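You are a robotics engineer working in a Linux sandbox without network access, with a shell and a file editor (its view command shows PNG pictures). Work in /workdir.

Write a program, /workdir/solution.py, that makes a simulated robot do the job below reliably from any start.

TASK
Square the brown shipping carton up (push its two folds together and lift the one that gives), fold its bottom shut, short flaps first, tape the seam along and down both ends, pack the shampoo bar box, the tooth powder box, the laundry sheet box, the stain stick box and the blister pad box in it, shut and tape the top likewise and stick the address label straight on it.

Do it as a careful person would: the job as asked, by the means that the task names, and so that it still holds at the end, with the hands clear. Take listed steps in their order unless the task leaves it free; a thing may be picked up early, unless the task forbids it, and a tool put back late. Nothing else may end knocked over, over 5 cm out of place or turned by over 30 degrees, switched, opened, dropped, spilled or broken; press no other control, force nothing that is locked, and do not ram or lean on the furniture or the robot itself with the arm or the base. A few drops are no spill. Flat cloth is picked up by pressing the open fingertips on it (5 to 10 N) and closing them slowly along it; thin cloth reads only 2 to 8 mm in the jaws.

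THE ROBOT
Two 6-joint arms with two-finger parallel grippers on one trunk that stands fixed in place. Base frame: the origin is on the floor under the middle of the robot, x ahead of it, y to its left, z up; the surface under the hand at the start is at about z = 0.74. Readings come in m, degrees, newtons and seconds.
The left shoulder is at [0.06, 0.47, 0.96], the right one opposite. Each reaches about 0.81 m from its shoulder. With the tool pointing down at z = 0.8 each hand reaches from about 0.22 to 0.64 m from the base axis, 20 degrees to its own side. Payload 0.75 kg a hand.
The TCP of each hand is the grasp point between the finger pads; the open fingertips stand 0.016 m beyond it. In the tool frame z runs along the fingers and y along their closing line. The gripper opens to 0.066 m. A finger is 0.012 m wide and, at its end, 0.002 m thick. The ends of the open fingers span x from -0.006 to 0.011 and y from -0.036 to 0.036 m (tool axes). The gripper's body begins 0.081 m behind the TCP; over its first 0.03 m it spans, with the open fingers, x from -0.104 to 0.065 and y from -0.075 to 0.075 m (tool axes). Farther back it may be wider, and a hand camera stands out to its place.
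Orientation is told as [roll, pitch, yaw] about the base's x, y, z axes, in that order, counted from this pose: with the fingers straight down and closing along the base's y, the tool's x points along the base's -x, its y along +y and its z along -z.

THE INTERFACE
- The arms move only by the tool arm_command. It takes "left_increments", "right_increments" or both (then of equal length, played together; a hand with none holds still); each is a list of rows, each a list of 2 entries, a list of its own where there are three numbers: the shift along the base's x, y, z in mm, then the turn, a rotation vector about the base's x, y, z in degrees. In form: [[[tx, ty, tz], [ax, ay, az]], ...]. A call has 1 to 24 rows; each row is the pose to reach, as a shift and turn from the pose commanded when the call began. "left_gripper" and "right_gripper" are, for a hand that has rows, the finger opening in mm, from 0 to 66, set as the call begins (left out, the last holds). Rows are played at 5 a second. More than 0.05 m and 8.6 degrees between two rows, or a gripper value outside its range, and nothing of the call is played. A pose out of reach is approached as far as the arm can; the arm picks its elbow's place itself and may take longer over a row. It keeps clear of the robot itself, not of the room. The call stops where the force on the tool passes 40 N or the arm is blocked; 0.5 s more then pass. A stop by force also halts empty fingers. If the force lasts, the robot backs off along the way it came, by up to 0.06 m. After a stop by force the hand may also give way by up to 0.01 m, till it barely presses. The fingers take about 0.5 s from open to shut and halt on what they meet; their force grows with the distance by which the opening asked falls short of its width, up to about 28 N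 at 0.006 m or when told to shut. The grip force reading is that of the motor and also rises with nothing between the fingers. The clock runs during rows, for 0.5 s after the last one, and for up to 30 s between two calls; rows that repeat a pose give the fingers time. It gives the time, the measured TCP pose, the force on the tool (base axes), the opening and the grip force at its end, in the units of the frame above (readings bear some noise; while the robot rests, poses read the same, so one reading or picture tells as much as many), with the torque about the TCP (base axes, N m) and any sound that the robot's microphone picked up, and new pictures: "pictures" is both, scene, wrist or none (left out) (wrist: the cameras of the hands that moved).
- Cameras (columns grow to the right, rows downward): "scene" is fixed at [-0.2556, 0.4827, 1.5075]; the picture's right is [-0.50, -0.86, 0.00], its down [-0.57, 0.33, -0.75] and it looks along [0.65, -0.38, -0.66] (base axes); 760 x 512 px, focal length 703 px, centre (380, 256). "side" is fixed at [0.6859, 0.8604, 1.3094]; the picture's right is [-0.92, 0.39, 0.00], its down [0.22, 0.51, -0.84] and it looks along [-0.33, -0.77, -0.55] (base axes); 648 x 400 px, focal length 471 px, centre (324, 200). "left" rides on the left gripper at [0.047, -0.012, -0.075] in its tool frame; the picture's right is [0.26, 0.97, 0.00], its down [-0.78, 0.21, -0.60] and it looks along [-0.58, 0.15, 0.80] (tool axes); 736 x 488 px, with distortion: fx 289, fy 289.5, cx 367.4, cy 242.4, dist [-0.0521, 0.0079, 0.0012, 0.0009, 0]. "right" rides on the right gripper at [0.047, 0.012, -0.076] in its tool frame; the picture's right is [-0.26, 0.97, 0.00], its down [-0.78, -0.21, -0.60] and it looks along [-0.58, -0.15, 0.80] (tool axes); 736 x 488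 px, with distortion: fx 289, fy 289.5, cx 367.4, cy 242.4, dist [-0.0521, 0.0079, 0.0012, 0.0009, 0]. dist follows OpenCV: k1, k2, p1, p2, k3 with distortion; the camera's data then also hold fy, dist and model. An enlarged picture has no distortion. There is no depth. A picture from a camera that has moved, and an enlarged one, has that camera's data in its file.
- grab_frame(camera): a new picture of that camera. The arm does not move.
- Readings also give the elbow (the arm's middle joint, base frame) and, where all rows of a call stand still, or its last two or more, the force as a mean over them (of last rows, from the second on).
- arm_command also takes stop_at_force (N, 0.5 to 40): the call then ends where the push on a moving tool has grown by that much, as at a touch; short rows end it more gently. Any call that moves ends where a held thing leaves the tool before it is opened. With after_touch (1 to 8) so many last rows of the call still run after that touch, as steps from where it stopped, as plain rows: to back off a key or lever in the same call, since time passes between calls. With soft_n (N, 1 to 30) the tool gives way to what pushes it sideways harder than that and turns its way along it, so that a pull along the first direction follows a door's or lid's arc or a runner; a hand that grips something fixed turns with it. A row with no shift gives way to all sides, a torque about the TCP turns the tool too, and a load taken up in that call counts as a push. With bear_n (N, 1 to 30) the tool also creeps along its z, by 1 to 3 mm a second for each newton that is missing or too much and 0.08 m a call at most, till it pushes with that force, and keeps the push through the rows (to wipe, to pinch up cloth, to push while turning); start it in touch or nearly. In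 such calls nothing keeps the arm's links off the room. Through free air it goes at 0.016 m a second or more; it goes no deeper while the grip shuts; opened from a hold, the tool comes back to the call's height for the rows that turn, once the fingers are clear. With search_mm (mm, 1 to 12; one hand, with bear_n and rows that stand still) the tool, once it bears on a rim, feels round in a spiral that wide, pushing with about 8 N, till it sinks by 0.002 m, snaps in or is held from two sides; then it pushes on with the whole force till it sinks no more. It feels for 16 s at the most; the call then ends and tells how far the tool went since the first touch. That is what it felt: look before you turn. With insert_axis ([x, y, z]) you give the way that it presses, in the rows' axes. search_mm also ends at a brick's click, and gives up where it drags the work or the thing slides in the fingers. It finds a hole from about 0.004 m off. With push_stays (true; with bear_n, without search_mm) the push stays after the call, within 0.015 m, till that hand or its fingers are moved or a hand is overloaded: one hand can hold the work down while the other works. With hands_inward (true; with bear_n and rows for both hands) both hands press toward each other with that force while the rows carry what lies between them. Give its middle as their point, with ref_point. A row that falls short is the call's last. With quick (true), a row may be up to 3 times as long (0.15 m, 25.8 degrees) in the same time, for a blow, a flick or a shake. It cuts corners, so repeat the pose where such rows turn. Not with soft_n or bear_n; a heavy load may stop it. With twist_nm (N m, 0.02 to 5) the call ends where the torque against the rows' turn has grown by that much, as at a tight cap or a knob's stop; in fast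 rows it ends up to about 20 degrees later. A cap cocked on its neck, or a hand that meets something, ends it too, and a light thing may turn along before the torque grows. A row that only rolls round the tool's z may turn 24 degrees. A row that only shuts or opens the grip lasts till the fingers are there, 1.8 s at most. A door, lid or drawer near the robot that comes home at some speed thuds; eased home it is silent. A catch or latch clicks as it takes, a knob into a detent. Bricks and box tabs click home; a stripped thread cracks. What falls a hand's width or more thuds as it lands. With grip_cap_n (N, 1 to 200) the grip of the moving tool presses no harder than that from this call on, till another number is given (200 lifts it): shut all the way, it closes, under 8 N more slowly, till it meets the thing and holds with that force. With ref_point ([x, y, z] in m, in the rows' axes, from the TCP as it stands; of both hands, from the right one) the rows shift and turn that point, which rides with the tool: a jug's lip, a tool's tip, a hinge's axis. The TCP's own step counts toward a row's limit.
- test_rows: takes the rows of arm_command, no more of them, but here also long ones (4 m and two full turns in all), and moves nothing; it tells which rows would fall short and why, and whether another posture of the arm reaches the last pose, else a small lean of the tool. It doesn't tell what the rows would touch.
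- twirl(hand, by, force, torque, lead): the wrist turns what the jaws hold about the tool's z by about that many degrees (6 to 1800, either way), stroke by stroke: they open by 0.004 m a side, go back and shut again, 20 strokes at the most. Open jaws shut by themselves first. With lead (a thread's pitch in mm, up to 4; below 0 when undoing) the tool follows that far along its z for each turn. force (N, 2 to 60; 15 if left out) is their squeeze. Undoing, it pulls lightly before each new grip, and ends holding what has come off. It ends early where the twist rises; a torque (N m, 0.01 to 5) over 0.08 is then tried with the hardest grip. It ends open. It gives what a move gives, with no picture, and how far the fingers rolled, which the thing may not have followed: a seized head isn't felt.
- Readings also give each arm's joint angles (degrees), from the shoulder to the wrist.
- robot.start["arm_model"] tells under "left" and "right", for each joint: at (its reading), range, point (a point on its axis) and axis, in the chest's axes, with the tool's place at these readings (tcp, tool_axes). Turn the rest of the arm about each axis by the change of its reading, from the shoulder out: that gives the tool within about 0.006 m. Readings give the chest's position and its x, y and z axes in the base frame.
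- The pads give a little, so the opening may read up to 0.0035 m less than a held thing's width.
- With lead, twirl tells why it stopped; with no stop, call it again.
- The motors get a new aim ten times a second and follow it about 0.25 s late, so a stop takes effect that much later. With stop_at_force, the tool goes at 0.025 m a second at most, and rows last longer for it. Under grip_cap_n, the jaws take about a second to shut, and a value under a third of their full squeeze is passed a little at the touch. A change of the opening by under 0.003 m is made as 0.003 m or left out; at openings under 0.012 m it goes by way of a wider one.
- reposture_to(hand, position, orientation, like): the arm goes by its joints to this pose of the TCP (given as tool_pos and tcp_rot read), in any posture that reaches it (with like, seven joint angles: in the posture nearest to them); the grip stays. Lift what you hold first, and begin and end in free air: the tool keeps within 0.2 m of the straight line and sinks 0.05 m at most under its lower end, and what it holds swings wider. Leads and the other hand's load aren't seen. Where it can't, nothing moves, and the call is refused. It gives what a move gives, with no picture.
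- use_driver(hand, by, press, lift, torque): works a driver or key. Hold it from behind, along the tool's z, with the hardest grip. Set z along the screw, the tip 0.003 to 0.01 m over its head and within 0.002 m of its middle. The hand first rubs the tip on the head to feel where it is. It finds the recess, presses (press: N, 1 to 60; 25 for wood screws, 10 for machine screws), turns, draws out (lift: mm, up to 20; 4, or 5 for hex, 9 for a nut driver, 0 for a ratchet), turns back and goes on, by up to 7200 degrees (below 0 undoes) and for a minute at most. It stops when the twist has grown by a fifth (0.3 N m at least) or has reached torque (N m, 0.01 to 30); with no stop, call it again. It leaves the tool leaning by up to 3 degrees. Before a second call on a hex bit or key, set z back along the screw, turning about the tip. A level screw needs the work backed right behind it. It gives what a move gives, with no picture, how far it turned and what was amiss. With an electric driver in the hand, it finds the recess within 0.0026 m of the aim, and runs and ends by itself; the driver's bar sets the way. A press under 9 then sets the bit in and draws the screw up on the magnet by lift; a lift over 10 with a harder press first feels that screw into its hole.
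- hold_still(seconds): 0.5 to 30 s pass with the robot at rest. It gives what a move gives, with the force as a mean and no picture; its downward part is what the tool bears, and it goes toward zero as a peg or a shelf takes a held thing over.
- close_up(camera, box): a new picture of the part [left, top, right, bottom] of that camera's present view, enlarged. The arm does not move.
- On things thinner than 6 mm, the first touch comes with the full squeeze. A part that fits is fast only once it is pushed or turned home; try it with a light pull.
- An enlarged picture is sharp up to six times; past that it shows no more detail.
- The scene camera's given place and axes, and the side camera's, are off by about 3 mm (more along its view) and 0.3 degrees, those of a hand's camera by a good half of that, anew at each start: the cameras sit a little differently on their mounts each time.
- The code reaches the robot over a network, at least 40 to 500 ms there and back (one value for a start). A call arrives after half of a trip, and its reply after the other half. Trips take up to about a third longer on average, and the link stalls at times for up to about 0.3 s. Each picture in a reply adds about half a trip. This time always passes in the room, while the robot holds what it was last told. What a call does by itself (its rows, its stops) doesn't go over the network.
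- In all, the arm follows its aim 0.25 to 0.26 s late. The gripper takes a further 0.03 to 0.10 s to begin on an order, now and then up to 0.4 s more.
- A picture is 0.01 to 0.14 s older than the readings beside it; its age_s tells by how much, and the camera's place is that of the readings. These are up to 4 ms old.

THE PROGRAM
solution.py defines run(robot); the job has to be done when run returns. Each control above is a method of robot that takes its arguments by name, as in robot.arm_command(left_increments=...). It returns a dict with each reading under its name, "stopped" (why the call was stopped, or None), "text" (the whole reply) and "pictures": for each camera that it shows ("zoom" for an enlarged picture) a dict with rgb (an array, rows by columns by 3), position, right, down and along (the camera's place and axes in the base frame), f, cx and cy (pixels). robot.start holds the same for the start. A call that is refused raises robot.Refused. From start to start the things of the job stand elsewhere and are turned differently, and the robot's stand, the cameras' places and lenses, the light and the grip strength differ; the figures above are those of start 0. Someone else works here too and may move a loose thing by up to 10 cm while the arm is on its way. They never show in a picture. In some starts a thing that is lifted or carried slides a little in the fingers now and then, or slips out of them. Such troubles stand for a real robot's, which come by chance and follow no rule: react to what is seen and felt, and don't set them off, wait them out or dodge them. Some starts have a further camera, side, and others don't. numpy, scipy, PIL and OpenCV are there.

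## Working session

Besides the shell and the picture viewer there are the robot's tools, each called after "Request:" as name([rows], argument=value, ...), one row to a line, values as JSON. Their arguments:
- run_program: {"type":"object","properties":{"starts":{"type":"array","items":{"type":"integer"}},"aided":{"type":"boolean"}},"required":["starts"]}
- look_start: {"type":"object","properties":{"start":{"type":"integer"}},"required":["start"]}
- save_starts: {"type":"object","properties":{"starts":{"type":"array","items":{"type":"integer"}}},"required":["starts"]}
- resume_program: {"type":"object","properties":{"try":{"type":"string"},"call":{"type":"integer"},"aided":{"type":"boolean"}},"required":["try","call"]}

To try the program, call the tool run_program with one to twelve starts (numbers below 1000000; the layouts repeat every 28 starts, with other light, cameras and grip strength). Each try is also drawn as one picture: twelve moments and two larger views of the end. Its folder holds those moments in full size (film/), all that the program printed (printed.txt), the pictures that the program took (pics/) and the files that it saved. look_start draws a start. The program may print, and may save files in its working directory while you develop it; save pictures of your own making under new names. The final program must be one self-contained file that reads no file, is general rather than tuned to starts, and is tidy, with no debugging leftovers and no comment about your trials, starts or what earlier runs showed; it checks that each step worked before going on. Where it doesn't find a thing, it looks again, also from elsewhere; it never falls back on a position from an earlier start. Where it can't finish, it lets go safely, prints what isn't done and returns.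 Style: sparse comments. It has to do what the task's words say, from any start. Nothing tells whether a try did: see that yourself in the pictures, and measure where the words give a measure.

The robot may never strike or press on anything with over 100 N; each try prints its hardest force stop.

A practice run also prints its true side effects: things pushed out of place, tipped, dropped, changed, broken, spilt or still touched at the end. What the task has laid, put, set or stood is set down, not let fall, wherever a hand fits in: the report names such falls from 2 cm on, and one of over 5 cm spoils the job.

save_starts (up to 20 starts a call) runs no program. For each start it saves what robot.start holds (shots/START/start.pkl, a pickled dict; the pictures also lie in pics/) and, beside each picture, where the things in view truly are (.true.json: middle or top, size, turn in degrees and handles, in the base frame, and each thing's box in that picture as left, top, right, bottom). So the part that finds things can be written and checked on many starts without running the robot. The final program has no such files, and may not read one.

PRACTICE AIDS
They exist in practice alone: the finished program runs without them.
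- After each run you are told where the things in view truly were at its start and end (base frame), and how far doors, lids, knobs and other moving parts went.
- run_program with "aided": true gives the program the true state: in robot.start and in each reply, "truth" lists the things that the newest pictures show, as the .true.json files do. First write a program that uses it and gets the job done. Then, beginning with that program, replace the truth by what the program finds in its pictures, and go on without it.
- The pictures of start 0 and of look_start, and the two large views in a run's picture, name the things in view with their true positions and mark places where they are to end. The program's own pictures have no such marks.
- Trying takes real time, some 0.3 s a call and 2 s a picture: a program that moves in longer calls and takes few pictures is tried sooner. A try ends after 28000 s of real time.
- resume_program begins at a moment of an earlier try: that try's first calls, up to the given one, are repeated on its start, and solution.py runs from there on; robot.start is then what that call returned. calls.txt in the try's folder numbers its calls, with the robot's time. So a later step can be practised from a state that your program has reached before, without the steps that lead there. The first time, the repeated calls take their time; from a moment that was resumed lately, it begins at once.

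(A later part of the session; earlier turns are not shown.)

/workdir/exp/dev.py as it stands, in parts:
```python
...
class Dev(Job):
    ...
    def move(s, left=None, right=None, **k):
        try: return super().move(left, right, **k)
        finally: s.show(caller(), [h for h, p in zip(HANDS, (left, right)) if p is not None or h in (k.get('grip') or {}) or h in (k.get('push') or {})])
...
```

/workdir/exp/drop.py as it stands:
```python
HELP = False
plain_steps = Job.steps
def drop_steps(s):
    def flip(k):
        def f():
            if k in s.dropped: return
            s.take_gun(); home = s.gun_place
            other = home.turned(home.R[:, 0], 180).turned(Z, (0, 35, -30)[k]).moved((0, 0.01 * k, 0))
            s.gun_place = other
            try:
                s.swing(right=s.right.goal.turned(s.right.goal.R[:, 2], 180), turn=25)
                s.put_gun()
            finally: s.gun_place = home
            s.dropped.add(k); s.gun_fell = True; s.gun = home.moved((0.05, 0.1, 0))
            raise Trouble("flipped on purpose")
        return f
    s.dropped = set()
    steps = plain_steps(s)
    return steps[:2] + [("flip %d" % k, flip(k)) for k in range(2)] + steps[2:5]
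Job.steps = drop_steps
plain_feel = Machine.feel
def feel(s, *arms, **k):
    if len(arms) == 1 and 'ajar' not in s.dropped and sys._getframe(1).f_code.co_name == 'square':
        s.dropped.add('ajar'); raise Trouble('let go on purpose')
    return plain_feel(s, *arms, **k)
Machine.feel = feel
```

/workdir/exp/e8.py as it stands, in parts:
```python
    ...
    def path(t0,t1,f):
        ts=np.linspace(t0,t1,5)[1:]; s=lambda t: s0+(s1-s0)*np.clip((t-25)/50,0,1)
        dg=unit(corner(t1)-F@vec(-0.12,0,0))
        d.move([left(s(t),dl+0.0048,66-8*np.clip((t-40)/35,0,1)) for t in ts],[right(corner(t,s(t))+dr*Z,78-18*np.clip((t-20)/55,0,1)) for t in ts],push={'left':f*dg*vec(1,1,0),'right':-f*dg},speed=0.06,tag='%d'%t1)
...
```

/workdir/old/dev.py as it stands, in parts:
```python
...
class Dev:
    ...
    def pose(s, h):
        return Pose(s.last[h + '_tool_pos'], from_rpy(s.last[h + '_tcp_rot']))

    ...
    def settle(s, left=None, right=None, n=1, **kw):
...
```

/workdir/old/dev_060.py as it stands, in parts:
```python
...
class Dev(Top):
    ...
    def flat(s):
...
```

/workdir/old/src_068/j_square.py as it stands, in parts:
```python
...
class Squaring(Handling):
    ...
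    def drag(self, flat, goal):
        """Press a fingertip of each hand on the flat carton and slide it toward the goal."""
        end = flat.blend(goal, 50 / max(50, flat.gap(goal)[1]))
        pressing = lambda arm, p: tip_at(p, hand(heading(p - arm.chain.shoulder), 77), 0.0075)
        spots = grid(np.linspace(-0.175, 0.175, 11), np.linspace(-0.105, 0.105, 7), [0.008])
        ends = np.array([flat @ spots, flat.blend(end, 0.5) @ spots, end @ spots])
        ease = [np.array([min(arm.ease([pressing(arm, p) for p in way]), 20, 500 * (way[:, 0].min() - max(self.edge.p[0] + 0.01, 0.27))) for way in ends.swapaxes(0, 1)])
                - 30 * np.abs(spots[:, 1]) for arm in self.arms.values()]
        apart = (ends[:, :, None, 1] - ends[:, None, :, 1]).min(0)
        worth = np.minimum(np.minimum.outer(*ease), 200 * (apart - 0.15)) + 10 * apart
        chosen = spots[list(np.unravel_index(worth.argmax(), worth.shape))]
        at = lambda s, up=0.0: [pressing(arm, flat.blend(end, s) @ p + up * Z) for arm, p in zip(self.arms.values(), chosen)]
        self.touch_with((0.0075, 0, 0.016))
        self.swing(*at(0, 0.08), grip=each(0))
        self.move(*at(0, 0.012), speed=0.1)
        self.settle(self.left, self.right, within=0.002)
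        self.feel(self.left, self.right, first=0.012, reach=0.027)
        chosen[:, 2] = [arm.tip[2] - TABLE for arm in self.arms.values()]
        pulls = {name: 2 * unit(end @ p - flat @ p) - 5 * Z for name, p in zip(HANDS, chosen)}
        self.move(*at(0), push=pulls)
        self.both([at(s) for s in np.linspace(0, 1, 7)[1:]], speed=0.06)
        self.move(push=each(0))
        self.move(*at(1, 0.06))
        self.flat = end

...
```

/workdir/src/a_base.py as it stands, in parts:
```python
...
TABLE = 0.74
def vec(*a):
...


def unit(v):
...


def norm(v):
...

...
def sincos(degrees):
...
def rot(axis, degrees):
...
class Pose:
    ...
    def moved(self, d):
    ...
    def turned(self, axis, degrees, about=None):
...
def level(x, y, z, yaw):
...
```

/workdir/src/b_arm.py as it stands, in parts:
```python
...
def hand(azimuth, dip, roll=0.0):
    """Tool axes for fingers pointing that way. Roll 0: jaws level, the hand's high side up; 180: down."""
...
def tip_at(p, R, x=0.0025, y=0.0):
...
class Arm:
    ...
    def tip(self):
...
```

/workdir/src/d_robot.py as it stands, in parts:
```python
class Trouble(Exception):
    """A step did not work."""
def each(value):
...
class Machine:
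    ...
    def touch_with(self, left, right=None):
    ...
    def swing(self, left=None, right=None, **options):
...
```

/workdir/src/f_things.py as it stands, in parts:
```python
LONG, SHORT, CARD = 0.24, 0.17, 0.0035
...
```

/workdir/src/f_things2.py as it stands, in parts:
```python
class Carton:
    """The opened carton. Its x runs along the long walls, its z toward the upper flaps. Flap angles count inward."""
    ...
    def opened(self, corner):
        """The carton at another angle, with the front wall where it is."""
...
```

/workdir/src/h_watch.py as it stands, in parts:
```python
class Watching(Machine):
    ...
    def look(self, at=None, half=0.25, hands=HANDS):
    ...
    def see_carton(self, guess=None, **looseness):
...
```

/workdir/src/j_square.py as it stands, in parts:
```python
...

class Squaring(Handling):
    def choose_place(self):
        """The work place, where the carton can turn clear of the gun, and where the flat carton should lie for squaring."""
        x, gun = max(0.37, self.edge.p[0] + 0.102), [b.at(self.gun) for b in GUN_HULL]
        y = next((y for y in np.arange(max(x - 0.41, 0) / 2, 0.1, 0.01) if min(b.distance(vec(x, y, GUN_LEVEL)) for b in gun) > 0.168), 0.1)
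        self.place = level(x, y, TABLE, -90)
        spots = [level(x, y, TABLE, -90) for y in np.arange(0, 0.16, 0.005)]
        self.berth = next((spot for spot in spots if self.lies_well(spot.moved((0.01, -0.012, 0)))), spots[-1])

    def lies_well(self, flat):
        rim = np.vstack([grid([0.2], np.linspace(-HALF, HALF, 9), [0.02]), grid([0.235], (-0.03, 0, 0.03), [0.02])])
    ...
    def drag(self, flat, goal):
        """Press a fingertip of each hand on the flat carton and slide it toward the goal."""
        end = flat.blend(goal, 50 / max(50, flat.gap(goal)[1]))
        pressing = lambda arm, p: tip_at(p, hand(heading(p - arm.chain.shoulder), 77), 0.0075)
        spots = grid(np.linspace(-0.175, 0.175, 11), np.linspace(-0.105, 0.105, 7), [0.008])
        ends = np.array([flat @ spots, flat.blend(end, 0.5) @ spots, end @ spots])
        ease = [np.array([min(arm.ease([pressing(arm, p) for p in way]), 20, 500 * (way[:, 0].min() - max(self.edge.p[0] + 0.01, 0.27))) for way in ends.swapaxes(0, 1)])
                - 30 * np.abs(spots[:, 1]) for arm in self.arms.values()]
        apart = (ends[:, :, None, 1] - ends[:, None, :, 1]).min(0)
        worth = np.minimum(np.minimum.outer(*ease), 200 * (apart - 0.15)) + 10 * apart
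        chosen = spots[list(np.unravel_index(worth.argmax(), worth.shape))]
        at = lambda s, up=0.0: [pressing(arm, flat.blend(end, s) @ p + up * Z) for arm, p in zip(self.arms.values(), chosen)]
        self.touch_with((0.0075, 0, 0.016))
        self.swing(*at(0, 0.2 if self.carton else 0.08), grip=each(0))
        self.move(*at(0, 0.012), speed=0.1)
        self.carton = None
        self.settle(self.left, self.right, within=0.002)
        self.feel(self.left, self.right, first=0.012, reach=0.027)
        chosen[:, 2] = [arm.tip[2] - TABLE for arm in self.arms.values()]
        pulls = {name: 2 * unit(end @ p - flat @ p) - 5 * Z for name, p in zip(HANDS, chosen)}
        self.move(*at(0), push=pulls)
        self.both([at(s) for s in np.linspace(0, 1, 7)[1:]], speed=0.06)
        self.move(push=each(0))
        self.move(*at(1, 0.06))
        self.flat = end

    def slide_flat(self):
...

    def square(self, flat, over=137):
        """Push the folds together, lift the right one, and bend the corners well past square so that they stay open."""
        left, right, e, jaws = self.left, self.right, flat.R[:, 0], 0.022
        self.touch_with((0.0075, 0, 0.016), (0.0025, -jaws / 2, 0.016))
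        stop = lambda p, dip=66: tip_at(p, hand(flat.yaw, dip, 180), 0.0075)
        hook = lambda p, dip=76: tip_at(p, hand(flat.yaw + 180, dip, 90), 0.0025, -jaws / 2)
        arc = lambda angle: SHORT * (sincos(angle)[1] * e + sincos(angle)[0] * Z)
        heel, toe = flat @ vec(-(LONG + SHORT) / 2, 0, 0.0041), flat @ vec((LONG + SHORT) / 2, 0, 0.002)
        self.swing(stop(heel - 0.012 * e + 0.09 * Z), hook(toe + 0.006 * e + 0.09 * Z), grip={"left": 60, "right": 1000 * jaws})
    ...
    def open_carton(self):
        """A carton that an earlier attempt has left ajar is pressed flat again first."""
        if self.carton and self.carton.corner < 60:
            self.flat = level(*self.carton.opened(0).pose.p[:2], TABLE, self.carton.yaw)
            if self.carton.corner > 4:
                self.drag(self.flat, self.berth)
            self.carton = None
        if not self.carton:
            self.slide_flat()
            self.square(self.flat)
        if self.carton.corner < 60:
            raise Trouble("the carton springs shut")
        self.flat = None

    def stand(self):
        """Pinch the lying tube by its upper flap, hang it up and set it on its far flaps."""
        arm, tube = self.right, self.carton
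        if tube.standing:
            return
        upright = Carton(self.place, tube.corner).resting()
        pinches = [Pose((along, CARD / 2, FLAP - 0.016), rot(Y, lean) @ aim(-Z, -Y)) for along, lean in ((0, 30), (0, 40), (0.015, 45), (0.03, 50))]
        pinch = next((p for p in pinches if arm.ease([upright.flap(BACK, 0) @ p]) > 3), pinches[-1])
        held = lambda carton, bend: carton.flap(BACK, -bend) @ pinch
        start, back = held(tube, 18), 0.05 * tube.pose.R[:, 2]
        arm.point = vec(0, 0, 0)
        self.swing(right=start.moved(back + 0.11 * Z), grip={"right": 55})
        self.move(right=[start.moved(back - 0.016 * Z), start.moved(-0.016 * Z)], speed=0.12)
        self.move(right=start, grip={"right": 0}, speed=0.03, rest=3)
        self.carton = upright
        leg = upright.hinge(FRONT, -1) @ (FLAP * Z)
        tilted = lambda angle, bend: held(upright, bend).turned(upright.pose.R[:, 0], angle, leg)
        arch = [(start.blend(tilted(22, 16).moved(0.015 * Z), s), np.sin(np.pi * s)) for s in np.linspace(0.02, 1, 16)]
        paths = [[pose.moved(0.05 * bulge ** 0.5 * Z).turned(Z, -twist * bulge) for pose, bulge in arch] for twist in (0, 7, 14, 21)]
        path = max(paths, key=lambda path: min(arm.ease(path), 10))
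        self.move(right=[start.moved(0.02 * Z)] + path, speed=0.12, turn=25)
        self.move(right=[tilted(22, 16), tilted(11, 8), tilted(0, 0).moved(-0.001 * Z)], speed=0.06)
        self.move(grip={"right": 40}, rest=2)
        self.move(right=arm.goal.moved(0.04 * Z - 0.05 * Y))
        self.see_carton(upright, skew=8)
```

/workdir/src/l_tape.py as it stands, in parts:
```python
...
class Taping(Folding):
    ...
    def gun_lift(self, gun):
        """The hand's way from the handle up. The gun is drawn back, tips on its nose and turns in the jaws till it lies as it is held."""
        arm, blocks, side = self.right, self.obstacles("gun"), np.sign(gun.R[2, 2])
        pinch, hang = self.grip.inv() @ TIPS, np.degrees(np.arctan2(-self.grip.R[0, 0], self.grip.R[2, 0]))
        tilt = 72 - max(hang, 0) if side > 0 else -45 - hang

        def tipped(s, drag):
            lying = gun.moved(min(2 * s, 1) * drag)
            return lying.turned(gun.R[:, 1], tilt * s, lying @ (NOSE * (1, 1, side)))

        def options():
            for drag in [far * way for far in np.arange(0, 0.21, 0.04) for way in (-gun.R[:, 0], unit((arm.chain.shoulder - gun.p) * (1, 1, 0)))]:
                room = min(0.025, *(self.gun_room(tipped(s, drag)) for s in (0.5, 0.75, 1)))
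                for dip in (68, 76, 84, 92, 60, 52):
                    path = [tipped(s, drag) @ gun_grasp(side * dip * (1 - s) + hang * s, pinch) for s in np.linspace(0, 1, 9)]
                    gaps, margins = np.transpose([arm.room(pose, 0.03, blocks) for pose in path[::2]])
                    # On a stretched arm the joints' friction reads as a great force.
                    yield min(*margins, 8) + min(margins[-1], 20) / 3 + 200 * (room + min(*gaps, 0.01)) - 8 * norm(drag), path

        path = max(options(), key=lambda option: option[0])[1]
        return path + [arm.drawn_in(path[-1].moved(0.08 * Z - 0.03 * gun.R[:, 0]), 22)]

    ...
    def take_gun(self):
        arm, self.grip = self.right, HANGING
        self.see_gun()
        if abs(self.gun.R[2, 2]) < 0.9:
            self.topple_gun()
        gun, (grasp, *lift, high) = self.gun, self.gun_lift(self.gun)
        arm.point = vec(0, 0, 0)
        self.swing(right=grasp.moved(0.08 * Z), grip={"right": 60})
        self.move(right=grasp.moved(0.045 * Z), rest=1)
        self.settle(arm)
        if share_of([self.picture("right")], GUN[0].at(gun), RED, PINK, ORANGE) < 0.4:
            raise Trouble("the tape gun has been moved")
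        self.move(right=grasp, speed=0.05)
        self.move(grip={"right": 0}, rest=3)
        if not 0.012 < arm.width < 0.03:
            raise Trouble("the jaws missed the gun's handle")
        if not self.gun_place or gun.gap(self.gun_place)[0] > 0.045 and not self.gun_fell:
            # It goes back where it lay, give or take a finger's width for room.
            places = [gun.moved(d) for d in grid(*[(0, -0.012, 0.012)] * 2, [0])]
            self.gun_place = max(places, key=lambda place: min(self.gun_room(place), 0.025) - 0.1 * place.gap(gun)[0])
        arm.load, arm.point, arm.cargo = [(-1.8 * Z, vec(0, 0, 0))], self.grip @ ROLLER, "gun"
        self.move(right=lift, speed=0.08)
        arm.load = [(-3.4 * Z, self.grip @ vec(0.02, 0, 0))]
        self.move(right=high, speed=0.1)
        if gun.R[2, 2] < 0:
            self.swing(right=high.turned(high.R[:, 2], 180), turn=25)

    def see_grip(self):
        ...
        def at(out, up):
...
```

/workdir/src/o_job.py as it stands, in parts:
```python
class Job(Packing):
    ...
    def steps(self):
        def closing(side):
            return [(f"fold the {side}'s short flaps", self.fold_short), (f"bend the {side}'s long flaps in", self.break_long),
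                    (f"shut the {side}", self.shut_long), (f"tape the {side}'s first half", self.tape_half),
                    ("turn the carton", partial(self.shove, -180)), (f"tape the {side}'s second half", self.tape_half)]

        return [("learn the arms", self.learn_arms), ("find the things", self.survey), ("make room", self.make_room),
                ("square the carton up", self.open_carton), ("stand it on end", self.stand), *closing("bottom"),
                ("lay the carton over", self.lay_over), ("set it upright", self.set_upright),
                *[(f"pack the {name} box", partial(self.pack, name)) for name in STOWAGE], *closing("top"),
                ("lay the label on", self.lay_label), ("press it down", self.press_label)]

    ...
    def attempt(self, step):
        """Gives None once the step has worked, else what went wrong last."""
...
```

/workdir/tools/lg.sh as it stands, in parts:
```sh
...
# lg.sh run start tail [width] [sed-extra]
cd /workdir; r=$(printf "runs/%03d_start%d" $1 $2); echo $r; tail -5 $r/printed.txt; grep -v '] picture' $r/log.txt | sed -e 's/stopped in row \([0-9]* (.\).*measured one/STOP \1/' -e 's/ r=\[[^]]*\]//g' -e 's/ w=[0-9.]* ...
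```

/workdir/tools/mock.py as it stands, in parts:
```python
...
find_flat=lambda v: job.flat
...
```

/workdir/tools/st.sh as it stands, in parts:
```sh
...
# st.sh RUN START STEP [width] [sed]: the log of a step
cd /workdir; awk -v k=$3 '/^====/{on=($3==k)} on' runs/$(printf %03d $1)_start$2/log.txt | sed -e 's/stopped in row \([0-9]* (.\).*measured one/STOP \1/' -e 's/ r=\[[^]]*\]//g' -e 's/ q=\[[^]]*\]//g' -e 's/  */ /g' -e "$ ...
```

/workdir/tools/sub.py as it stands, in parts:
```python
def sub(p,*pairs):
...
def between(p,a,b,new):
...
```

Request:
run_program(starts=[54817,249364,118605], aided=true)

```text
start 54817: the program ran to its end; ended at 424 s after 297 calls; force stops 2, the hardest at 41 N; side effects: none; picture: runs/071_start54817/film.png
truly, at the start (base frame, m): brown shipping carton middle [0.431, 0.182, 0.742], turned -86.0 degrees; shampoo bar box middle [0.391, 0.42, 0.757], turned -93.0 degrees; brown shipping carton inside top [0.386, 0.179, 0.828], turned -86.0 degrees; tooth powder box middle [0.41, 0.576, 0.758], turned -131.0 degrees; laundry sheet box middle [0.574, 0.414, 0.755], turned -89.0 degrees; stain stick box middle [0.691, 0.47, 0.756], turned -165.0 degrees; blister pad box middle [0.696, 0.264, 0.753], turned 68.0 degrees; address label middle [0.635, -0.369, 0.815], turned -74.0 degrees; brown shipping carton back bottom flap middle [0.349, 0.006, 0.752], turned to 0.0 degrees (shut 90.0, open 0.0); brown shipping carton back wall middle [0.442, 0.012, 0.752], turned to 178.0 degrees (shut 90.0, open 0.0); brown shipping carton front bottom flap middle [0.337, 0.175, 0.742], turned to 0.0 degrees (shut 90.0, open 0.0); brown shipping carton left bottom flap middle [0.338, 0.211, 0.749], turned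 to 0.0 degrees (shut 90.0, open 0.0); brown shipping carton left wall middle [0.428, 0.217, 0.749], turned to 2.0 degrees (shut 90.0, open 0.0); brown shipping carton back top flap middle [0.536, 0.019, 0.752], turned to 0.0 degrees (shut 90.0, open 0.0); brown shipping carton left top flap middle [0.518, 0.223, 0.749], turned to 0.0 degrees (shut 90.0, open 0.0); brown shipping carton front top flap middle [0.524, 0.188, 0.742], turned to 0.0 degrees (shut 90.0, open 0.0)
truly, at the end (base frame, m): brown shipping carton middle [0.407, 0.036, 0.744], turned -61.0 degrees; shampoo bar box middle [0.391, 0.42, 0.757], turned -93.0 degrees; brown shipping carton inside top [0.367, 0.016, 0.831], turned -61.0 degrees; tooth powder box middle [0.41, 0.576, 0.758], turned -131.0 degrees; laundry sheet box middle [0.574, 0.414, 0.755], turned -89.0 degrees; stain stick box middle [0.691, 0.47, 0.756], turned -165.0 degrees; blister pad box middle [0.604, 0.295, 0.753], turned 68.0 degrees; address label middle [0.635, -0.369, 0.815], turned -74.0 degrees; brown shipping carton back wall middle [0.484, -0.102, 0.809], turned to 160.2 degrees (shut 90.0, open 0.0); brown shipping carton back bottom flap middle [0.402, -0.148, 0.809], turned to -0.9 degrees (shut 90.0, open 0.0); brown shipping carton left wall middle [0.387, 0.073, 0.776], turned to 19.8 degrees (shut 90.0, open 0.0); brown shipping carton back top flap middle [0.566, -0.056, 0.809], turned to -0.1 degrees (shut 90.0, open 0.0); brown shipping carton left top flap middle [0.465, 0.117, 0.777], turned to -1.2 degrees (shut 90.0, open 0.0); brown shipping carton left bottom flap middle [0.308, 0.029, 0.776], turned to -0.1 degrees (shut 90.0, open 0.0); red tape gun middle [0.532, -0.241, 0.769], turned 13.0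 degrees; brown shipping carton right top flap middle [0.583, -0.094, 0.777], turned to 0.2 degrees (shut 90.0, open 0.0)
truly, parts that move: brown shipping carton back bottom flap turns from 90 (shut) to 0 (open) degrees: 0 at the start, -0.9 to 0.1 on the way, -0.9 at the end; brown shipping carton back wall turns from 90 (shut) to 0 (open) degrees: 178 at the start, 90.8 to 178 on the way, 160.2 at the end; brown shipping carton front bottom flap turns from 90 (shut) to 0 (open) degrees: 0 at the start, 0 to 1 on the way, 0.4 at the end; brown shipping carton left bottom flap turns from 90 (shut) to 0 (open) degrees: 0 at the start, -0.1 to 0.2 on the way, -0.1 at the end; brown shipping carton left wall turns from 90 (shut) to 0 (open) degrees: 2 at the start, 2 to 89.2 on the way, 19.8 at the end; brown shipping carton back top flap turns from 90 (shut) to 0 (open) degrees: 0 at the start, -0.1 to 0.6 on the way, -0.1 at the end; brown shipping carton left top flap turns from 90 (shut) to 0 (open) degrees: 0 at the start, -2.1 to 0.1 on the way, -1.2 at the end; brown shipping carton front top flap turns from 90 (shut) to 0 (open) degrees: 0 at the start, 0 to 2.4 on the way, 2.4 at the end
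Gave up: something is in the right hand's way. Not done: square the carton up; stand it on end

start 249364: the program ran to its end; ended at 197 s after 159 calls; force stops 1, the hardest at 40 N; side effects: wj gun is still touched; picture: runs/071_start249364/film.png
truly, at the start (base frame, m): brown shipping carton middle [0.403, 0.055, 0.742], turned -90.0 degrees; shampoo bar box middle [0.269, 0.313, 0.757], turned 33.0 degrees; brown shipping carton inside top [0.358, 0.055, 0.828], turned -90.0 degrees; tooth powder box middle [0.503, 0.239, 0.758], turned 34.0 degrees; laundry sheet box middle [0.577, 0.371, 0.755], turned -22.0 degrees; stain stick box middle [0.44, 0.406, 0.756], turned 2.0 degrees; blister pad box middle [0.603, -0.06, 0.753], turned 166.0 degrees; address label middle [0.513, -0.48, 0.815], turned -90.0 degrees; brown shipping carton back bottom flap middle [0.309, -0.115, 0.752], turned to 0.0 degrees (shut 90.0, open 0.0); brown shipping carton right bottom flap middle [0.313, -0.15, 0.745], turned to -0.0 degrees (shut 90.0, open 0.0); brown shipping carton back wall middle [0.403, -0.115, 0.752], turned to 178.0 degrees (shut 90.0, open 0.0); brown shipping carton front bottom flap middle [0.309, 0.055, 0.742], turned to 0.0 degrees (shut 90.0, open 0.0); brown shipping carton left bottom flap middle [0.313, 0.09, 0.749], turned to 0.0 degrees (shut 90.0, open 0.0); brown shipping carton right wall middle [0.403, -0.15, 0.745], turned to 2.0 degrees (shut 90.0, open 0.0); brown shipping carton left wall middle [0.403, 0.09, 0.749], turned to 2.0 degrees (shut 90.0, open 0.0); brown shipping carton left top flap middle [0.493, 0.09, 0.749], turned to 0.0 degrees (shut 90.0, open 0.0)
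truly, at the end (base frame, m): brown shipping carton middle [0.403, 0.055, 0.742], turned -90.0 degrees; shampoo bar box middle [0.269, 0.313, 0.757], turned 33.0 degrees; brown shipping carton inside top [0.358, 0.055, 0.828], turned -90.0 degrees; tooth powder box middle [0.503, 0.239, 0.758], turned 34.0 degrees; laundry sheet box middle [0.577, 0.371, 0.755], turned -22.0 degrees; stain stick box middle [0.44, 0.406, 0.756], turned 2.0 degrees; blister pad box middle [0.603, -0.06, 0.753], turned 166.0 degrees; address label middle [0.513, -0.48, 0.815], turned -90.0 degrees; red tape gun middle [0.269, -0.326, 0.805], turned -19.0 degrees; brown shipping carton left top flap middle [0.493, 0.09, 0.749], turned to 0.0 degrees (shut 90.0, open 0.0); brown shipping carton right bottom flap middle [0.313, -0.15, 0.745], turned to -0.0 degrees (shut 90.0, open 0.0); brown shipping carton left wall middle [0.403, 0.09, 0.749], turned to 2.0 degrees (shut 90.0, open 0.0); brown shipping carton back bottom flap middle [0.309, -0.115, 0.752], turned to 0.0 degrees (shut 90.0, open 0.0); brown shipping carton front top flap middle [0.497, 0.055, 0.742], turned to 0.0 degrees (shut 90.0, open 0.0); brown shipping carton left bottom flap middle [0.313, 0.09, 0.749], turned to 0.0 degrees (shut 90.0, open 0.0); brown shipping carton right wall middle [0.403, -0.15, 0.745], turned to 2.0 degrees (shut 90.0, open 0.0)
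truly, parts that move: brown shipping carton back bottom flap turns from 90 (shut) to 0 (open) degrees: 0 at the start, 0 to 0 on the way, 0 at the end; brown shipping carton right bottom flap turns from 90 (shut) to 0 (open) degrees: -0 at the start, -0 to -0 on the way, -0 at the end; brown shipping carton back wall turns from 90 (shut) to 0 (open) degrees: 178 at the start, 178 to 178 on the way, 178 at the end; brown shipping carton front bottom flap turns from 90 (shut) to 0 (open) degrees: 0 at the start, 0 to 0 on the way, 0 at the end; brown shipping carton left bottom flap turns from 90 (shut) to 0 (open) degrees: 0 at the start, 0 to 0 on the way, 0 at the end; brown shipping carton right wall turns from 90 (shut) to 0 (open) degrees: 2 at the start, 2 to 2 on the way, 2 at the end; brown shipping carton left wall turns from 90 (shut) to 0 (open) degrees: 2 at the start, 2 to 2 on the way, 2 at the end; brown shipping carton left top flap turns from 90 (shut) to 0 (open) degrees: 0 at the start, 0 to 0 on the way, 0 at the end
Gave up: the arms were stopped: stopped in row 11 (right hand): the held thing left the tool; the commanded pose is now the measured one. Not done: flip 0; flip 1; make room; square the carton up; stand it on end

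start 118605: the program ran to its end; ended at 539 s after 322 calls; force stops 4, the hardest at 46 N; side effects: none; picture: runs/071_start118605/film.png
truly, at the start (base frame, m): brown shipping carton middle [0.453, 0.155, 0.742], turned -90.0 degrees; shampoo bar box middle [0.405, 0.389, 0.757], turned 78.0 degrees; brown shipping carton inside top [0.408, 0.155, 0.828], turned -90.0 degrees; tooth powder box middle [0.633, 0.398, 0.758], turned 109.0 degrees; laundry sheet box middle [0.67, 0.177, 0.755], turned 175.0 degrees; stain stick box middle [0.621, 0.054, 0.756], turned 87.0 degrees; blister pad box middle [0.679, 0.301, 0.753], turned -1.0 degrees; address label middle [0.563, -0.38, 0.815], turned -90.0 degrees; brown shipping carton back bottom flap middle [0.359, -0.015, 0.752], turned to 0.0 degrees (shut 90.0, open 0.0); brown shipping carton right bottom flap middle [0.363, -0.05, 0.745], turned to -0.0 degrees (shut 90.0, open 0.0); brown shipping carton back wall middle [0.453, -0.015, 0.752], turned to 178.0 degrees (shut 90.0, open 0.0); brown shipping carton right wall middle [0.453, -0.05, 0.745], turned to 2.0 degrees (shut 90.0, open 0.0); brown shipping carton front bottom flap middle [0.359, 0.155, 0.742], turned to 0.0 degrees (shut 90.0, open 0.0); brown shipping carton left bottom flap middle [0.363, 0.19, 0.749], turned to 0.0 degrees (shut 90.0, open 0.0); brown shipping carton left wall middle [0.453, 0.19, 0.749], turned to 2.0 degrees (shut 90.0, open 0.0); brown shipping carton left top flap middle [0.543, 0.19, 0.749], turned to 0.0 degrees (shut 90.0, open 0.0)
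truly, at the end (base frame, m): brown shipping carton middle [0.358, 0.02, 0.747], turned -76.0 degrees; shampoo bar box middle [0.405, 0.389, 0.757], turned 78.0 degrees; brown shipping carton inside top [0.308, 0.008, 0.831], turned -76.0 degrees; tooth powder box middle [0.633, 0.398, 0.758], turned 109.0 degrees; laundry sheet box middle [0.67, 0.177, 0.755], turned 175.0 degrees; stain stick box middle [0.476, 0.524, 0.756], turned -149.0 degrees; blister pad box middle [0.679, 0.301, 0.753], turned -1.0 degrees; address label middle [0.563, -0.38, 0.815], turned -90.0 degrees; brown shipping carton back bottom flap middle [0.303, -0.163, 0.79], turned to -1.3 degrees (shut 90.0, open 0.0); brown shipping carton left bottom flap middle [0.259, 0.035, 0.767], turned to -1.3 degrees (shut 90.0, open 0.0); brown shipping carton left wall middle [0.347, 0.057, 0.773], turned to 14.9 degrees (shut 90.0, open 0.0); brown shipping carton right bottom flap middle [0.318, -0.198, 0.765], turned to 1.4 degrees (shut 90.0, open 0.0); brown shipping carton back wall middle [0.394, -0.14, 0.796], turned to 165.1 degrees (shut 90.0, open 0.0); brown shipping carton right wall middle [0.405, -0.177, 0.771], turned to 14.9 degrees (shut 90.0, open 0.0); brown shipping carton left top flap middle [0.434, 0.078, 0.778], turned to 1.1 degrees (shut 90.0, open 0.0); brown shipping carton front bottom flap middle [0.267, -0.003, 0.742], turned to 2.1 degrees (shut 90.0, open 0.0)
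truly, parts that move: brown shipping carton back bottom flap turns from 90 (shut) to 0 (open) degrees: 0 at the start, -1.3 to 0.1 on the way, -1.3 at the end; brown shipping carton right bottom flap turns from 90 (shut) to 0 (open) degrees: -0 at the start, -0 to 7.6 on the way, 1.4 at the end; brown shipping carton back wall turns from 90 (shut) to 0 (open) degrees: 178 at the start, 91.9 to 178 on the way, 165.1 at the end; brown shipping carton right wall turns from 90 (shut) to 0 (open) degrees: 2 at the start, 2 to 88.1 on the way, 14.9 at the end; brown shipping carton front bottom flap turns from 90 (shut) to 0 (open) degrees: 0 at the start, 0 to 8.1 on the way, 2.1 at the end; brown shipping carton left bottom flap turns from 90 (shut) to 0 (open) degrees: 0 at the start, -7.6 to 0 on the way, -1.3 at the end; brown shipping carton left wall turns from 90 (shut) to 0 (open) degrees: 2 at the start, 2 to 88.1 on the way, 14.9 at the end; brown shipping carton left top flap turns from 90 (shut) to 0 (open) degrees: 0 at the start, 0 to 2.5 on the way, 1.1 at the end
Gave up: the flat carton is not to be seen where it should be. Not done: square the carton up; stand it on end
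```

```bash
cd /workdir; F='s/stopped in row \([0-9]* (.\).*measured one/STOP \1/; s/ r=\[[^]]*\]//g; s/| l [^|]*//; s/# .*held=/held=/; s/# .*//; s/, / /g; s/ rt=.*//; s/  */ /g'; for s in 54817 118605; do echo "-- $s"; grep -h '^====\|see find_gun\|!!!!\|see held' runs/071_start$s/log.txt | sed -e "$F" -e 's/see find_gun/G/; s/ [0-9.]*s$//; s/ roller err.*//' | cut -c1-90 | sed -n '4,22p' | tr '\n' ';'; echo; done; echo; sed -n '/drop\|flip 0/,$p' runs/071_start249364/log.txt | sed -e "$F" | grep -v 'back_off\|open_free\|see_gun\|share' | sed -n '9,40p' | cut -c1-140
```

```text
-- 54817
==== [25] 2 flip 0 t=28; G [519 -175 769]/6 err [0.2 -0.1 0.0]/-0.8; see held [-26 20 87]/19/0 true [-24 16 85]/18/1;!!!! [49] flip 0: flipped on purpose;==== [49] 2 recover t=74; G [517 -165 767]/6 err [2.5 -1.8 2.0]/-0.1; G [517 -165 767]/6 err [2.5 -1.4 2.0]/0.1; see held [13 20 79]/-18/0 true [14 17 81]/-16/-0;!!!! [87] recover: the arms were stopped: STOP 12 (r;==== [87] 2 recover t=126; see held [15 20 81]/-21/0 true [9 17 85]/-15/0;==== [101] 2 flip 0 t=147;==== [101] 3 flip 1 t=147; G [522 -178 769]/5 err [1.0 -1.5 0.0]/-0.9; see held [-26 19 86]/20/0 true [-25 16 85]/20/1;!!!! [125] flip 1: flipped on purpose;==== [125] 3 recover t=191; G [523 -186 767]/22 err [1.3 0.1 2.0]/-0.4; G [523 -186 767]/22 err [1.2 0.3 2.0]/-0.2;
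-- 118605
==== [25] 2 flip 0 t=33; G [466 -242 769]/10 err [-0.2 -1.2 0.0]/-0.4; see held [-25 18 83]/21/0 true [-23 16 84]/21/1;!!!! [48] flip 0: flipped on purpose;==== [48] 2 recover t=84; G [466 -234 767]/11 err [-0.0 2.1 2.0]/-0.0; G [464 -232 767]/10 err [0.8 3.3 2.0]/0.9; see held [3 20 84]/-5/1 true [-1 17 82]/-5/0;!!!! [86] recover: the arms were stopped: STOP 13 (r;==== [86] 2 recover t=144; see held [-25 20 79]/12/1 true [-26 18 80]/13/1;==== [101] 2 flip 0 t=169;==== [101] 3 flip 1 t=169; G [469 -247 769]/11 err [-0.0 -1.6 0.0]/-0.7; see held [-27 19 85]/20/0 true [-22 15 85]/19/-0;!!!! [124] flip 1: flipped on purpose;==== [124] 3 recover t=220; G [496 -247 767]/28 err [0.1 2.0 2.0]/-0.4; G [496 -247 767]/28 err [-0.1 2.3 2.0]/-0.2;

[37] take_gun:23 | r [480 -347 1048] d=[0.5 0.5 -1.6] F=[2 0 -8] w=21.7 q=[17 4 90 -4 72 4] 
[39] f:6 | r [479 -348 1051] d=[-0.7 -0.3 1.6] F=[0 -1 -6] w=21.7 q=[18 3 89 -5 72 -174] 
[40] put_gun:2 | r [378 -328 1023] d=[-0.3 -0.9 -0.9] F=[6 3 -3] w=21.7 q=[33 -24 132 -32 37 -140] 
[41] see_grip:3 | r [377 -328 1023] d=[-0.6 -0.8 -1.5] F=[5 4 -3] w=21.7 q=[34 -24 132 -33 37 -140] 
 see held [-29 18 83]/23/0 true [-31 17 81]/24/1 roller err [5 1 2] 0.1s
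[43] put_gun:5 | r [505 -307 984] d=[-0.2 -1.1 -2.8] F=[-7 -2 -4] w=21.7 q=[25 2 114 -30 26 -147] 
[44] put_gun:6 | r [505 -305 986] d=[-0.1 0.6 -0.7] F=[8 5 -5] w=21.7 q=[24 1 114 -28 25 -149] 
[45] put_gun:8 | r [505 -308 971] d=[0.2 -1.5 -0.5] F=[0 1 0] w=21.7 q=[24 3 116 -33 23 -144] 
[46] put_gun:9 | r [352 -333 817] d=[1.3 1.4 2.2] F=[2 0 3] w=22.0 q=[29 6 139 -20 21 -149] 
[47] put_gun:11 | r [346 -333 786] d=[1.4 1.6 2.0] F=[-5 -2 3] w=21.7 q=[28 13 138 -17 19 -151] 
[48] put_gun:12 | r [347 -333 785] d=[2.2 2.0 1.1] F=[-3 -1 2] w=59.7 q=[28 13 138 -17 19 -151] 
[49] put_gun:14 | r [346 -334 863] d=[1.0 1.2 0.3] F=[0 0 -6] w=59.7 q=[28 -1 135 -9 36 -160] 
!!!! [49] flip 0: flipped on purpose
==== [49] 2 recover t=68
 see find_gun [423 -332 767]/10 err [4.1 3.7 2.0]/0.7 1.1s
 see find_gun [422 -330 767]/10 err [3.6 4.1 2.0]/0.6 0.9s
[71] take_gun:7 | r [351 -320 865] d=[-0.5 0.7 -0.4] F=[-5 -2 1] w=59.7 q=[27 8 120 -1 57 -167] 
[72] take_gun:8 | r [352 -318 830] d=[0.6 1.8 0.2] F=[2 0 3] w=59.7 q=[27 13 122 -1 50 -167] 
[73] take_gun:9 | r [353 -320 831] d=[1.3 0.3 1.0] F=[6 3 -3] w=59.7 q=[27 12 122 -2 50 -167] 
[75] take_gun:12 | r [351 -321 785] d=[-0.6 -0.5 0.2] F=[0 0 3] w=59.7 q=[27 19 124 -1 42 -168] 
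[76] take_gun:13 | r [352 -321 785] d=[0.4 -1.0 0.1] F=[-3 0 5] w=22.0 q=[27 19 124 -1 42 -168] 
[77] take_gun:21 | r [328 -325 941] d=[-1.5 -0.6 -3.0] F=[-6 -3 -3] w=21.7 q=[43 -24 149 -59 29 -104] 
[78] take_gun:23 | r [297 -330 1022] d=[-2.4 -0.2 -1.9] F=[3 0 -9] w=21.7 q=[49 -38 141 -40 49 -125] 
[80] take_gun:25 | r [301 -330 1028] d=[0.9 0.2 3.5] F=[1 1 -6] w=21.7 q=[48 -39 141 -40 48 54] 
[81] put_gun:2 | r [480 -346 1049] d=[1.0 0.8 -1.1] F=[-8 -2 -8] w=21.7 q=[17 3 90 -4 71 4] 
[82] see_grip:3 | r [481 -346 1049] d=[1.4 1.1 -1.1] F=[-8 -3 -7] w=21.7 q=[17 4 90 -4 71 4] 
 see held [31 19 72]/-32/1 true [27 16 77]/-27/0 roller err [-18 2 6] 0.2s
[84] put_gun:5 | r [367 -368 979] d=[0.8 -0.4 -0.0] F=[5 2 -2] w=22.0 q=[26 -28 147 -50 20 53] 
[85] put_gun:8 | r [367 -365 967] d=[1.2 2.8 3.8] F=[-1 2 5] w=21.7 q=[26 -26 149 -61 16 63] 
[86] put_gun:9 STOP 10 (r | r [274 -384 922] d=[-0.0 -0.0 -0.0] F=[-1 -2 -2] w=22.0 q=[30 -36 155 -20 37 27] 
!!!! [86] recover: the arms were stopped: STOP 10 (r
==== [86] 2 recover t=117
```

```bash
cd /workdir; F='s/stopped in row \([0-9]* (.\).*measured one/STOP \1/; s/ r=\[[^]]*\]//g; s/ q=\[[^]]*\]//g; s/ F=\[[^]]*\]//g; s/ w=[0-9.]*//g; s/# f=[^ ]*//; s/, / /g; s/ rt=.*//; s/  */ /g'; for s in 54817 118605; do echo "-- $s"; sed -n '/let go on purpose/,$p' runs/071_start$s/log.txt | sed -e "$F" | grep 'see find\|!!!!\|drag:\(21\|23\)\|back_off:1' | sed 's/ flaps.*//; s/| l.*\] c=/c=/' | head -12 | cut -c1-130; done
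```

```text
-- 54817
!!!! [249] square the carton up: let go on purpose
[254] back_off:14 c=34 C=[460 71 742]/-74/0
 see find_carton [464 20 789]/-71 err [10.6 -13.9 1.2]/-3.0 corner 33(34)
!!!! [262] square the carton up: the arms were stopped: STOP 11 (r
[267] back_off:14 c=19 C=[415 81 746]/-66/2
 see find_carton [442 13 779]/-66 err [-0.2 -0.3 -1.0]/0.1 corner 24(19)
!!!! [274] square the carton up: something is in the right hand's way
[279] back_off:14 c=19 C=[411 60 745]/-63/2
 see find_flat [444 -12 740]/-63 NONE 0.4s
 see find_flat [444 -12 740]/-63 err [3.2 -3.2 0.0]/0.2 0.3s
!!!! [291] square the carton up: something is in the right hand's way
[294] back_off:14 c=20 C=[407 36 744]/-61/1
-- 118605
!!!! [259] square the carton up: let go on purpose
[264] back_off:14 c=32 C=[369 28 742]/-89/0
 see find_carton [368 -45 788]/-89 err [-0.1 -1.2 -0.7]/-0.3 corner 31(32)
!!!! [272] square the carton up: the arms were stopped: STOP 11 (r
[277] back_off:14 c=14 C=[338 32 749]/-77/5
 see find_carton [354 -49 772]/-77 err [0.2 1.3 2.6]/-1.4 corner 19(14)
!!!! [284] square the carton up: the arms were stopped: STOP 11 (r
[289] back_off:14 c=15 C=[345 34 748]/-75/4
 see find_carton [364 -47 772]/-75 err [0.5 1.6 1.1]/-0.7 corner 18(15)
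!!!! [296] square the carton up: something is in the right hand's way
[301] back_off:14 c=15 C=[358 20 747]/-76/4
 see find_flat [377 -63 740]/-76 NONE 0.4s
```

```bash
cd /workdir; python - <<'E'
import sys; sys.path.insert(0,'tools')
from sub import *
sub('src/l_tape.py','''        tilt = 72 - max(hang, 0) if side > 0 else -45 - hang
''','''        hang, tilt = (hang, 72 - max(hang, 0)) if side > 0 else (16, -66)
''','''        self.move(right=lift, speed=0.08)
        arm.load = [(-3.4 * Z, self.grip @ vec(0.02, 0, 0))]
        self.move(right=high, speed=0.1)
        if gun.R[2, 2] < 0:
            self.swing(right=high.turned(high.R[:, 2], 180), turn=25)
''','''        flipped = gun.R[2, 2] < 0  # Then it has to turn on past the fingers' line, as it does only in a light grip.
        self.move(right=lift, speed=0.08, grip_cap_n=8 if flipped else 200)
        if flipped:
            self.move(right=arm.goal, rest=5, grip_cap_n=200)
        arm.load = [(-3.4 * Z, self.grip @ vec(0.02, 0, 0))]
        self.move(right=high, speed=0.1)
        if flipped:
            self.swing(right=high.turned(high.R[:, 2], 180), turn=25)
''')
sub('src/j_square.py','''

class Squaring(Handling):''','''

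class Folds:
    """The lying carton's two folds, and the hands at them: the left stops the heel, the right hooks the toe, which swings up."""

    JAWS = 0.022

    def __init__(self, flat):
        self.yaw, self.way = flat.yaw, flat.R[:, 0]
        self.heel, self.toe = flat @ vec(-(LONG + SHORT) / 2, 0, 0.0041), flat @ vec((LONG + SHORT) / 2, 0, 0.002)

    def arc(self, angle):
        return SHORT * (sincos(angle)[1] * self.way + sincos(angle)[0] * Z)

    def stop(self, along=0.0, up=0.0, dip=66):
        return tip_at(self.heel + along * self.way + up * Z, hand(self.yaw, dip, 180), 0.0075)

    def hook(self, angle, along=0.0, up=0.0, dip=76):
        return tip_at(self.toe + self.arc(angle) - self.arc(2) + along * self.way + up * Z, hand(self.yaw + 180, dip, 90), y=-self.JAWS / 2)

    def squeeze(self, force, down):
        return {"left": force * self.way - down * Z, "right": -force * self.way}


class Squaring(Handling):''',
'''        self.swing(*at(0, 0.2 if self.carton else 0.08), grip=each(0))
        self.move(*at(0, 0.012), speed=0.1)
        self.carton = None
''','''        self.swing(*at(0, 0.08), grip=each(0))
        self.move(*at(0, 0.012), speed=0.1)
''')
between('src/j_square.py','    def square(self, flat, over=137):','    def stand(self):','''    def apart(self, folds):
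        return (self.right.tip - self.left.tip) @ folds.way

    def prise(self, folds):
        """Push the flat carton's folds together and lift the toe till it opens. Gives the fingertips' distance on the shut carton."""
        left, right = self.left, self.right
        self.feel(left, right, first=0.012, reach=0.03)
        folds.heel[2], folds.toe[2] = left.tip[2], right.tip[2] + 0.0066
        # The left fingertip has to meet the lower of the two layers, or it holds the upper one down.
        for dip, rise, force in islice(self.squaring, 3):
            low = 0.01 * (sincos(dip)[1] - sincos(66)[1])
            self.move(folds.stop(-0.012, low + 0.0015, dip), folds.hook(2, 0.006, rise), speed=0.04)
            self.settle(right, within=0.0012, tries=3)
            self.move([folds.stop(-0.007, low, dip), folds.stop(0, low, dip)], folds.hook(2, 0, rise), speed=0.02)
            self.move(push=folds.squeeze(7, 2))
            span = self.apart(folds)
            if span < LONG + SHORT - 0.008:
                raise Trouble("a finger missed the fold")
            self.move(right=folds.hook(10), speed=0.04, push=folds.squeeze(force, 2))
            if self.apart(folds) > span - 0.012:
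                self.move(folds.stop(0, 0.0005), [folds.hook(21), folds.hook(31)], speed=0.05, push=folds.squeeze(6.5, 1))
            if self.apart(folds) < span - 0.035 or right.tip[2] < folds.toe[2] + 0.05:
                raise Trouble("a finger slipped off the fold")
            if self.apart(folds) < span - 0.017:
                return span
            self.move(right=[folds.hook(15), folds.hook(2, 0, 0.002)], speed=0.06, push=folds.squeeze(2, 0))
            self.move(push=each(0))
        raise Trouble("the carton did not open")

    def catch(self, folds, ajar):
        """Take the folds of a carton that stands ajar. Gives the fingertips' distance, were it shut."""
        self.feel(self.left, first=0.012, reach=0.03)
        folds.heel[2] = self.left.tip[2]
        self.move(folds.stop(-0.01, 0.002), folds.hook(ajar - 2, 0.008), speed=0.04)
        self.move(folds.stop(0, 0.002), folds.hook(ajar - 2), speed=0.02)
        self.move(push=folds.squeeze(5, 0))
        self.move(right=[folds.hook(t) for t in np.linspace(ajar, max(ajar, 31), 3)], speed=0.05)
        return LONG + SHORT

    def raise_wall(self, folds, span, first, over=137):
        """Swing the toe up while the carton slides along, and bend the corners well past square so that they stay open."""
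        left, right, e = self.left, self.right, folds.way
        shift = ((left.tip - folds.heel) @ e) * e
        folds.heel, folds.toe = folds.heel + shift, folds.toe + shift
        slid = lambda angle: min(0.13, (folds.arc(first) - folds.arc(angle)) @ e)
        # The left fingertip would jam on the table, so it rises with the wall.
        lifted = lambda angle: np.interp(angle, [31, 50, 84], [0.002, 0.004, 0.006])
        self.move(folds.stop(0, lifted(first)), push={"left": 6.5 * e})
        for angles, force in ((np.linspace(first, first + 14, 4), 4), (np.linspace(first + 14, 84, 7), 3)):
            diagonal = unit(folds.toe + folds.arc(angles[-1]) - folds.arc(2) - folds.heel)
            self.move([folds.stop(slid(t), lifted(t), np.interp(t, [50, 84], [66, 58])) for t in angles[1:]],
                      [folds.hook(t, slid(t), 0, np.interp(t, [31, 84], [76, 70])) for t in angles[1:]],
                      speed=0.07, push={"left": force * e, "right": -force * diagonal})
        angle = np.degrees(np.arccos(np.clip((SHORT + self.apart(folds) - span) / SHORT, -1, 1)))
        self.move(push={"right": -2 * e})
        self.feel(right, first=0.003, reach=0.015)
        pivot = right.tip - folds.arc(angle) - 0.006 * Z
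        folds.toe = pivot + folds.arc(2)
        self.move(right=folds.hook(angle, dip=70), speed=0.03)
        self.move(left.goal.moved(0.003 * Z - 0.02 * e), speed=0.04, push={"left": 0})
        self.move(left.goal.moved(-0.22 * left.goal.R[:, 2]))
        bent = lambda t, slack=0.0: folds.hook(t, dip=np.interp(t, [100, over], [70, 62])).moved(slack * folds.arc(t))
        self.move(right=[bent(t) for t in np.linspace(angle, over, 13)[1:]], speed=0.06)
        self.move(right=[bent(t, (over - t) / 500) for t in np.linspace(over, 95, 7)[1:]], speed=0.06, push={"right": 0})
        self.move(right=[right.goal.moved(0.03 * (Z + e)), right.goal.moved(0.08 * Z + 0.06 * e)])
        self.see_carton(Carton(Pose(pivot - 0.1 * e, rot(Z, folds.yaw) @ rot(X, 90)), 73), skew=15)

    def square(self):
        """Open the carton, which is flat or has been left ajar by an earlier attempt."""
        ajar = self.carton.corner if self.carton and self.carton.corner > 9 else 2
        if ajar > 60:
            return
        if ajar > 2:
            self.flat = level(*self.carton.opened(0).pose.p[:2], TABLE, self.carton.yaw)
        else:
            self.carton = None
            self.slide_flat()
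        folds = Folds(self.flat)
        self.touch_with((0.0075, 0, 0.016), (0.0025, -folds.JAWS / 2, 0.016))
        self.swing(folds.stop(-0.012, 0.09), folds.hook(ajar, 0.006, 0.09), grip={"left": 60, "right": 1000 * folds.JAWS})
        self.move(folds.stop(-0.012, 0.012), folds.hook(ajar, 0.006, 0.018), speed=0.1)
        self.settle(self.left, self.right, within=0.002)
        seen = ajar == 2 and find_flat(self.look(self.flat.p, 0.3))
        if seen and norm(seen.p - self.flat.p) > 0.015:
            raise Trouble("the flat carton has been moved")
        self.carton = Carton(self.flat @ Pose((0, 0, CARD), rot(X, 90)), 0).opened(30)
        self.raise_wall(folds, self.catch(folds, ajar) if ajar > 2 else self.prise(folds), max(ajar, 31))
        if self.carton.corner < 60:
            raise Trouble("the carton springs shut")

''')
sub('src/j_square.py','''        arm, tube = self.right, self.carton
        if tube.standing:''','''        arm, tube, self.flat = self.right, self.carton, None
        if tube.standing:''')
sub('src/o_job.py','self.open_carton','self.square')
E
grep -n "open_carton\|'square'\|square" tools/mock.py exp/dev.py | head; sed -i "s/co_name == 'square'/co_name == 'raise_wall'/" exp/drop.py; python tools/mock.py 0 2>&1 | cut -c1-200; ./build.sh exp/drop.py
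```

```text
exp/dev.py:2:from scipy.optimize import least_squares
exp/dev.py:144:            f = least_squares(res, np.zeros(6), x_scale=[.001] * 3 + [1] * 3, max_nfev=8)
== 0 place [38, 2] berth [37, 0] l:sh l:to drag[-7, 0]/8 | calls 515 t 835 cpu 17
    
```

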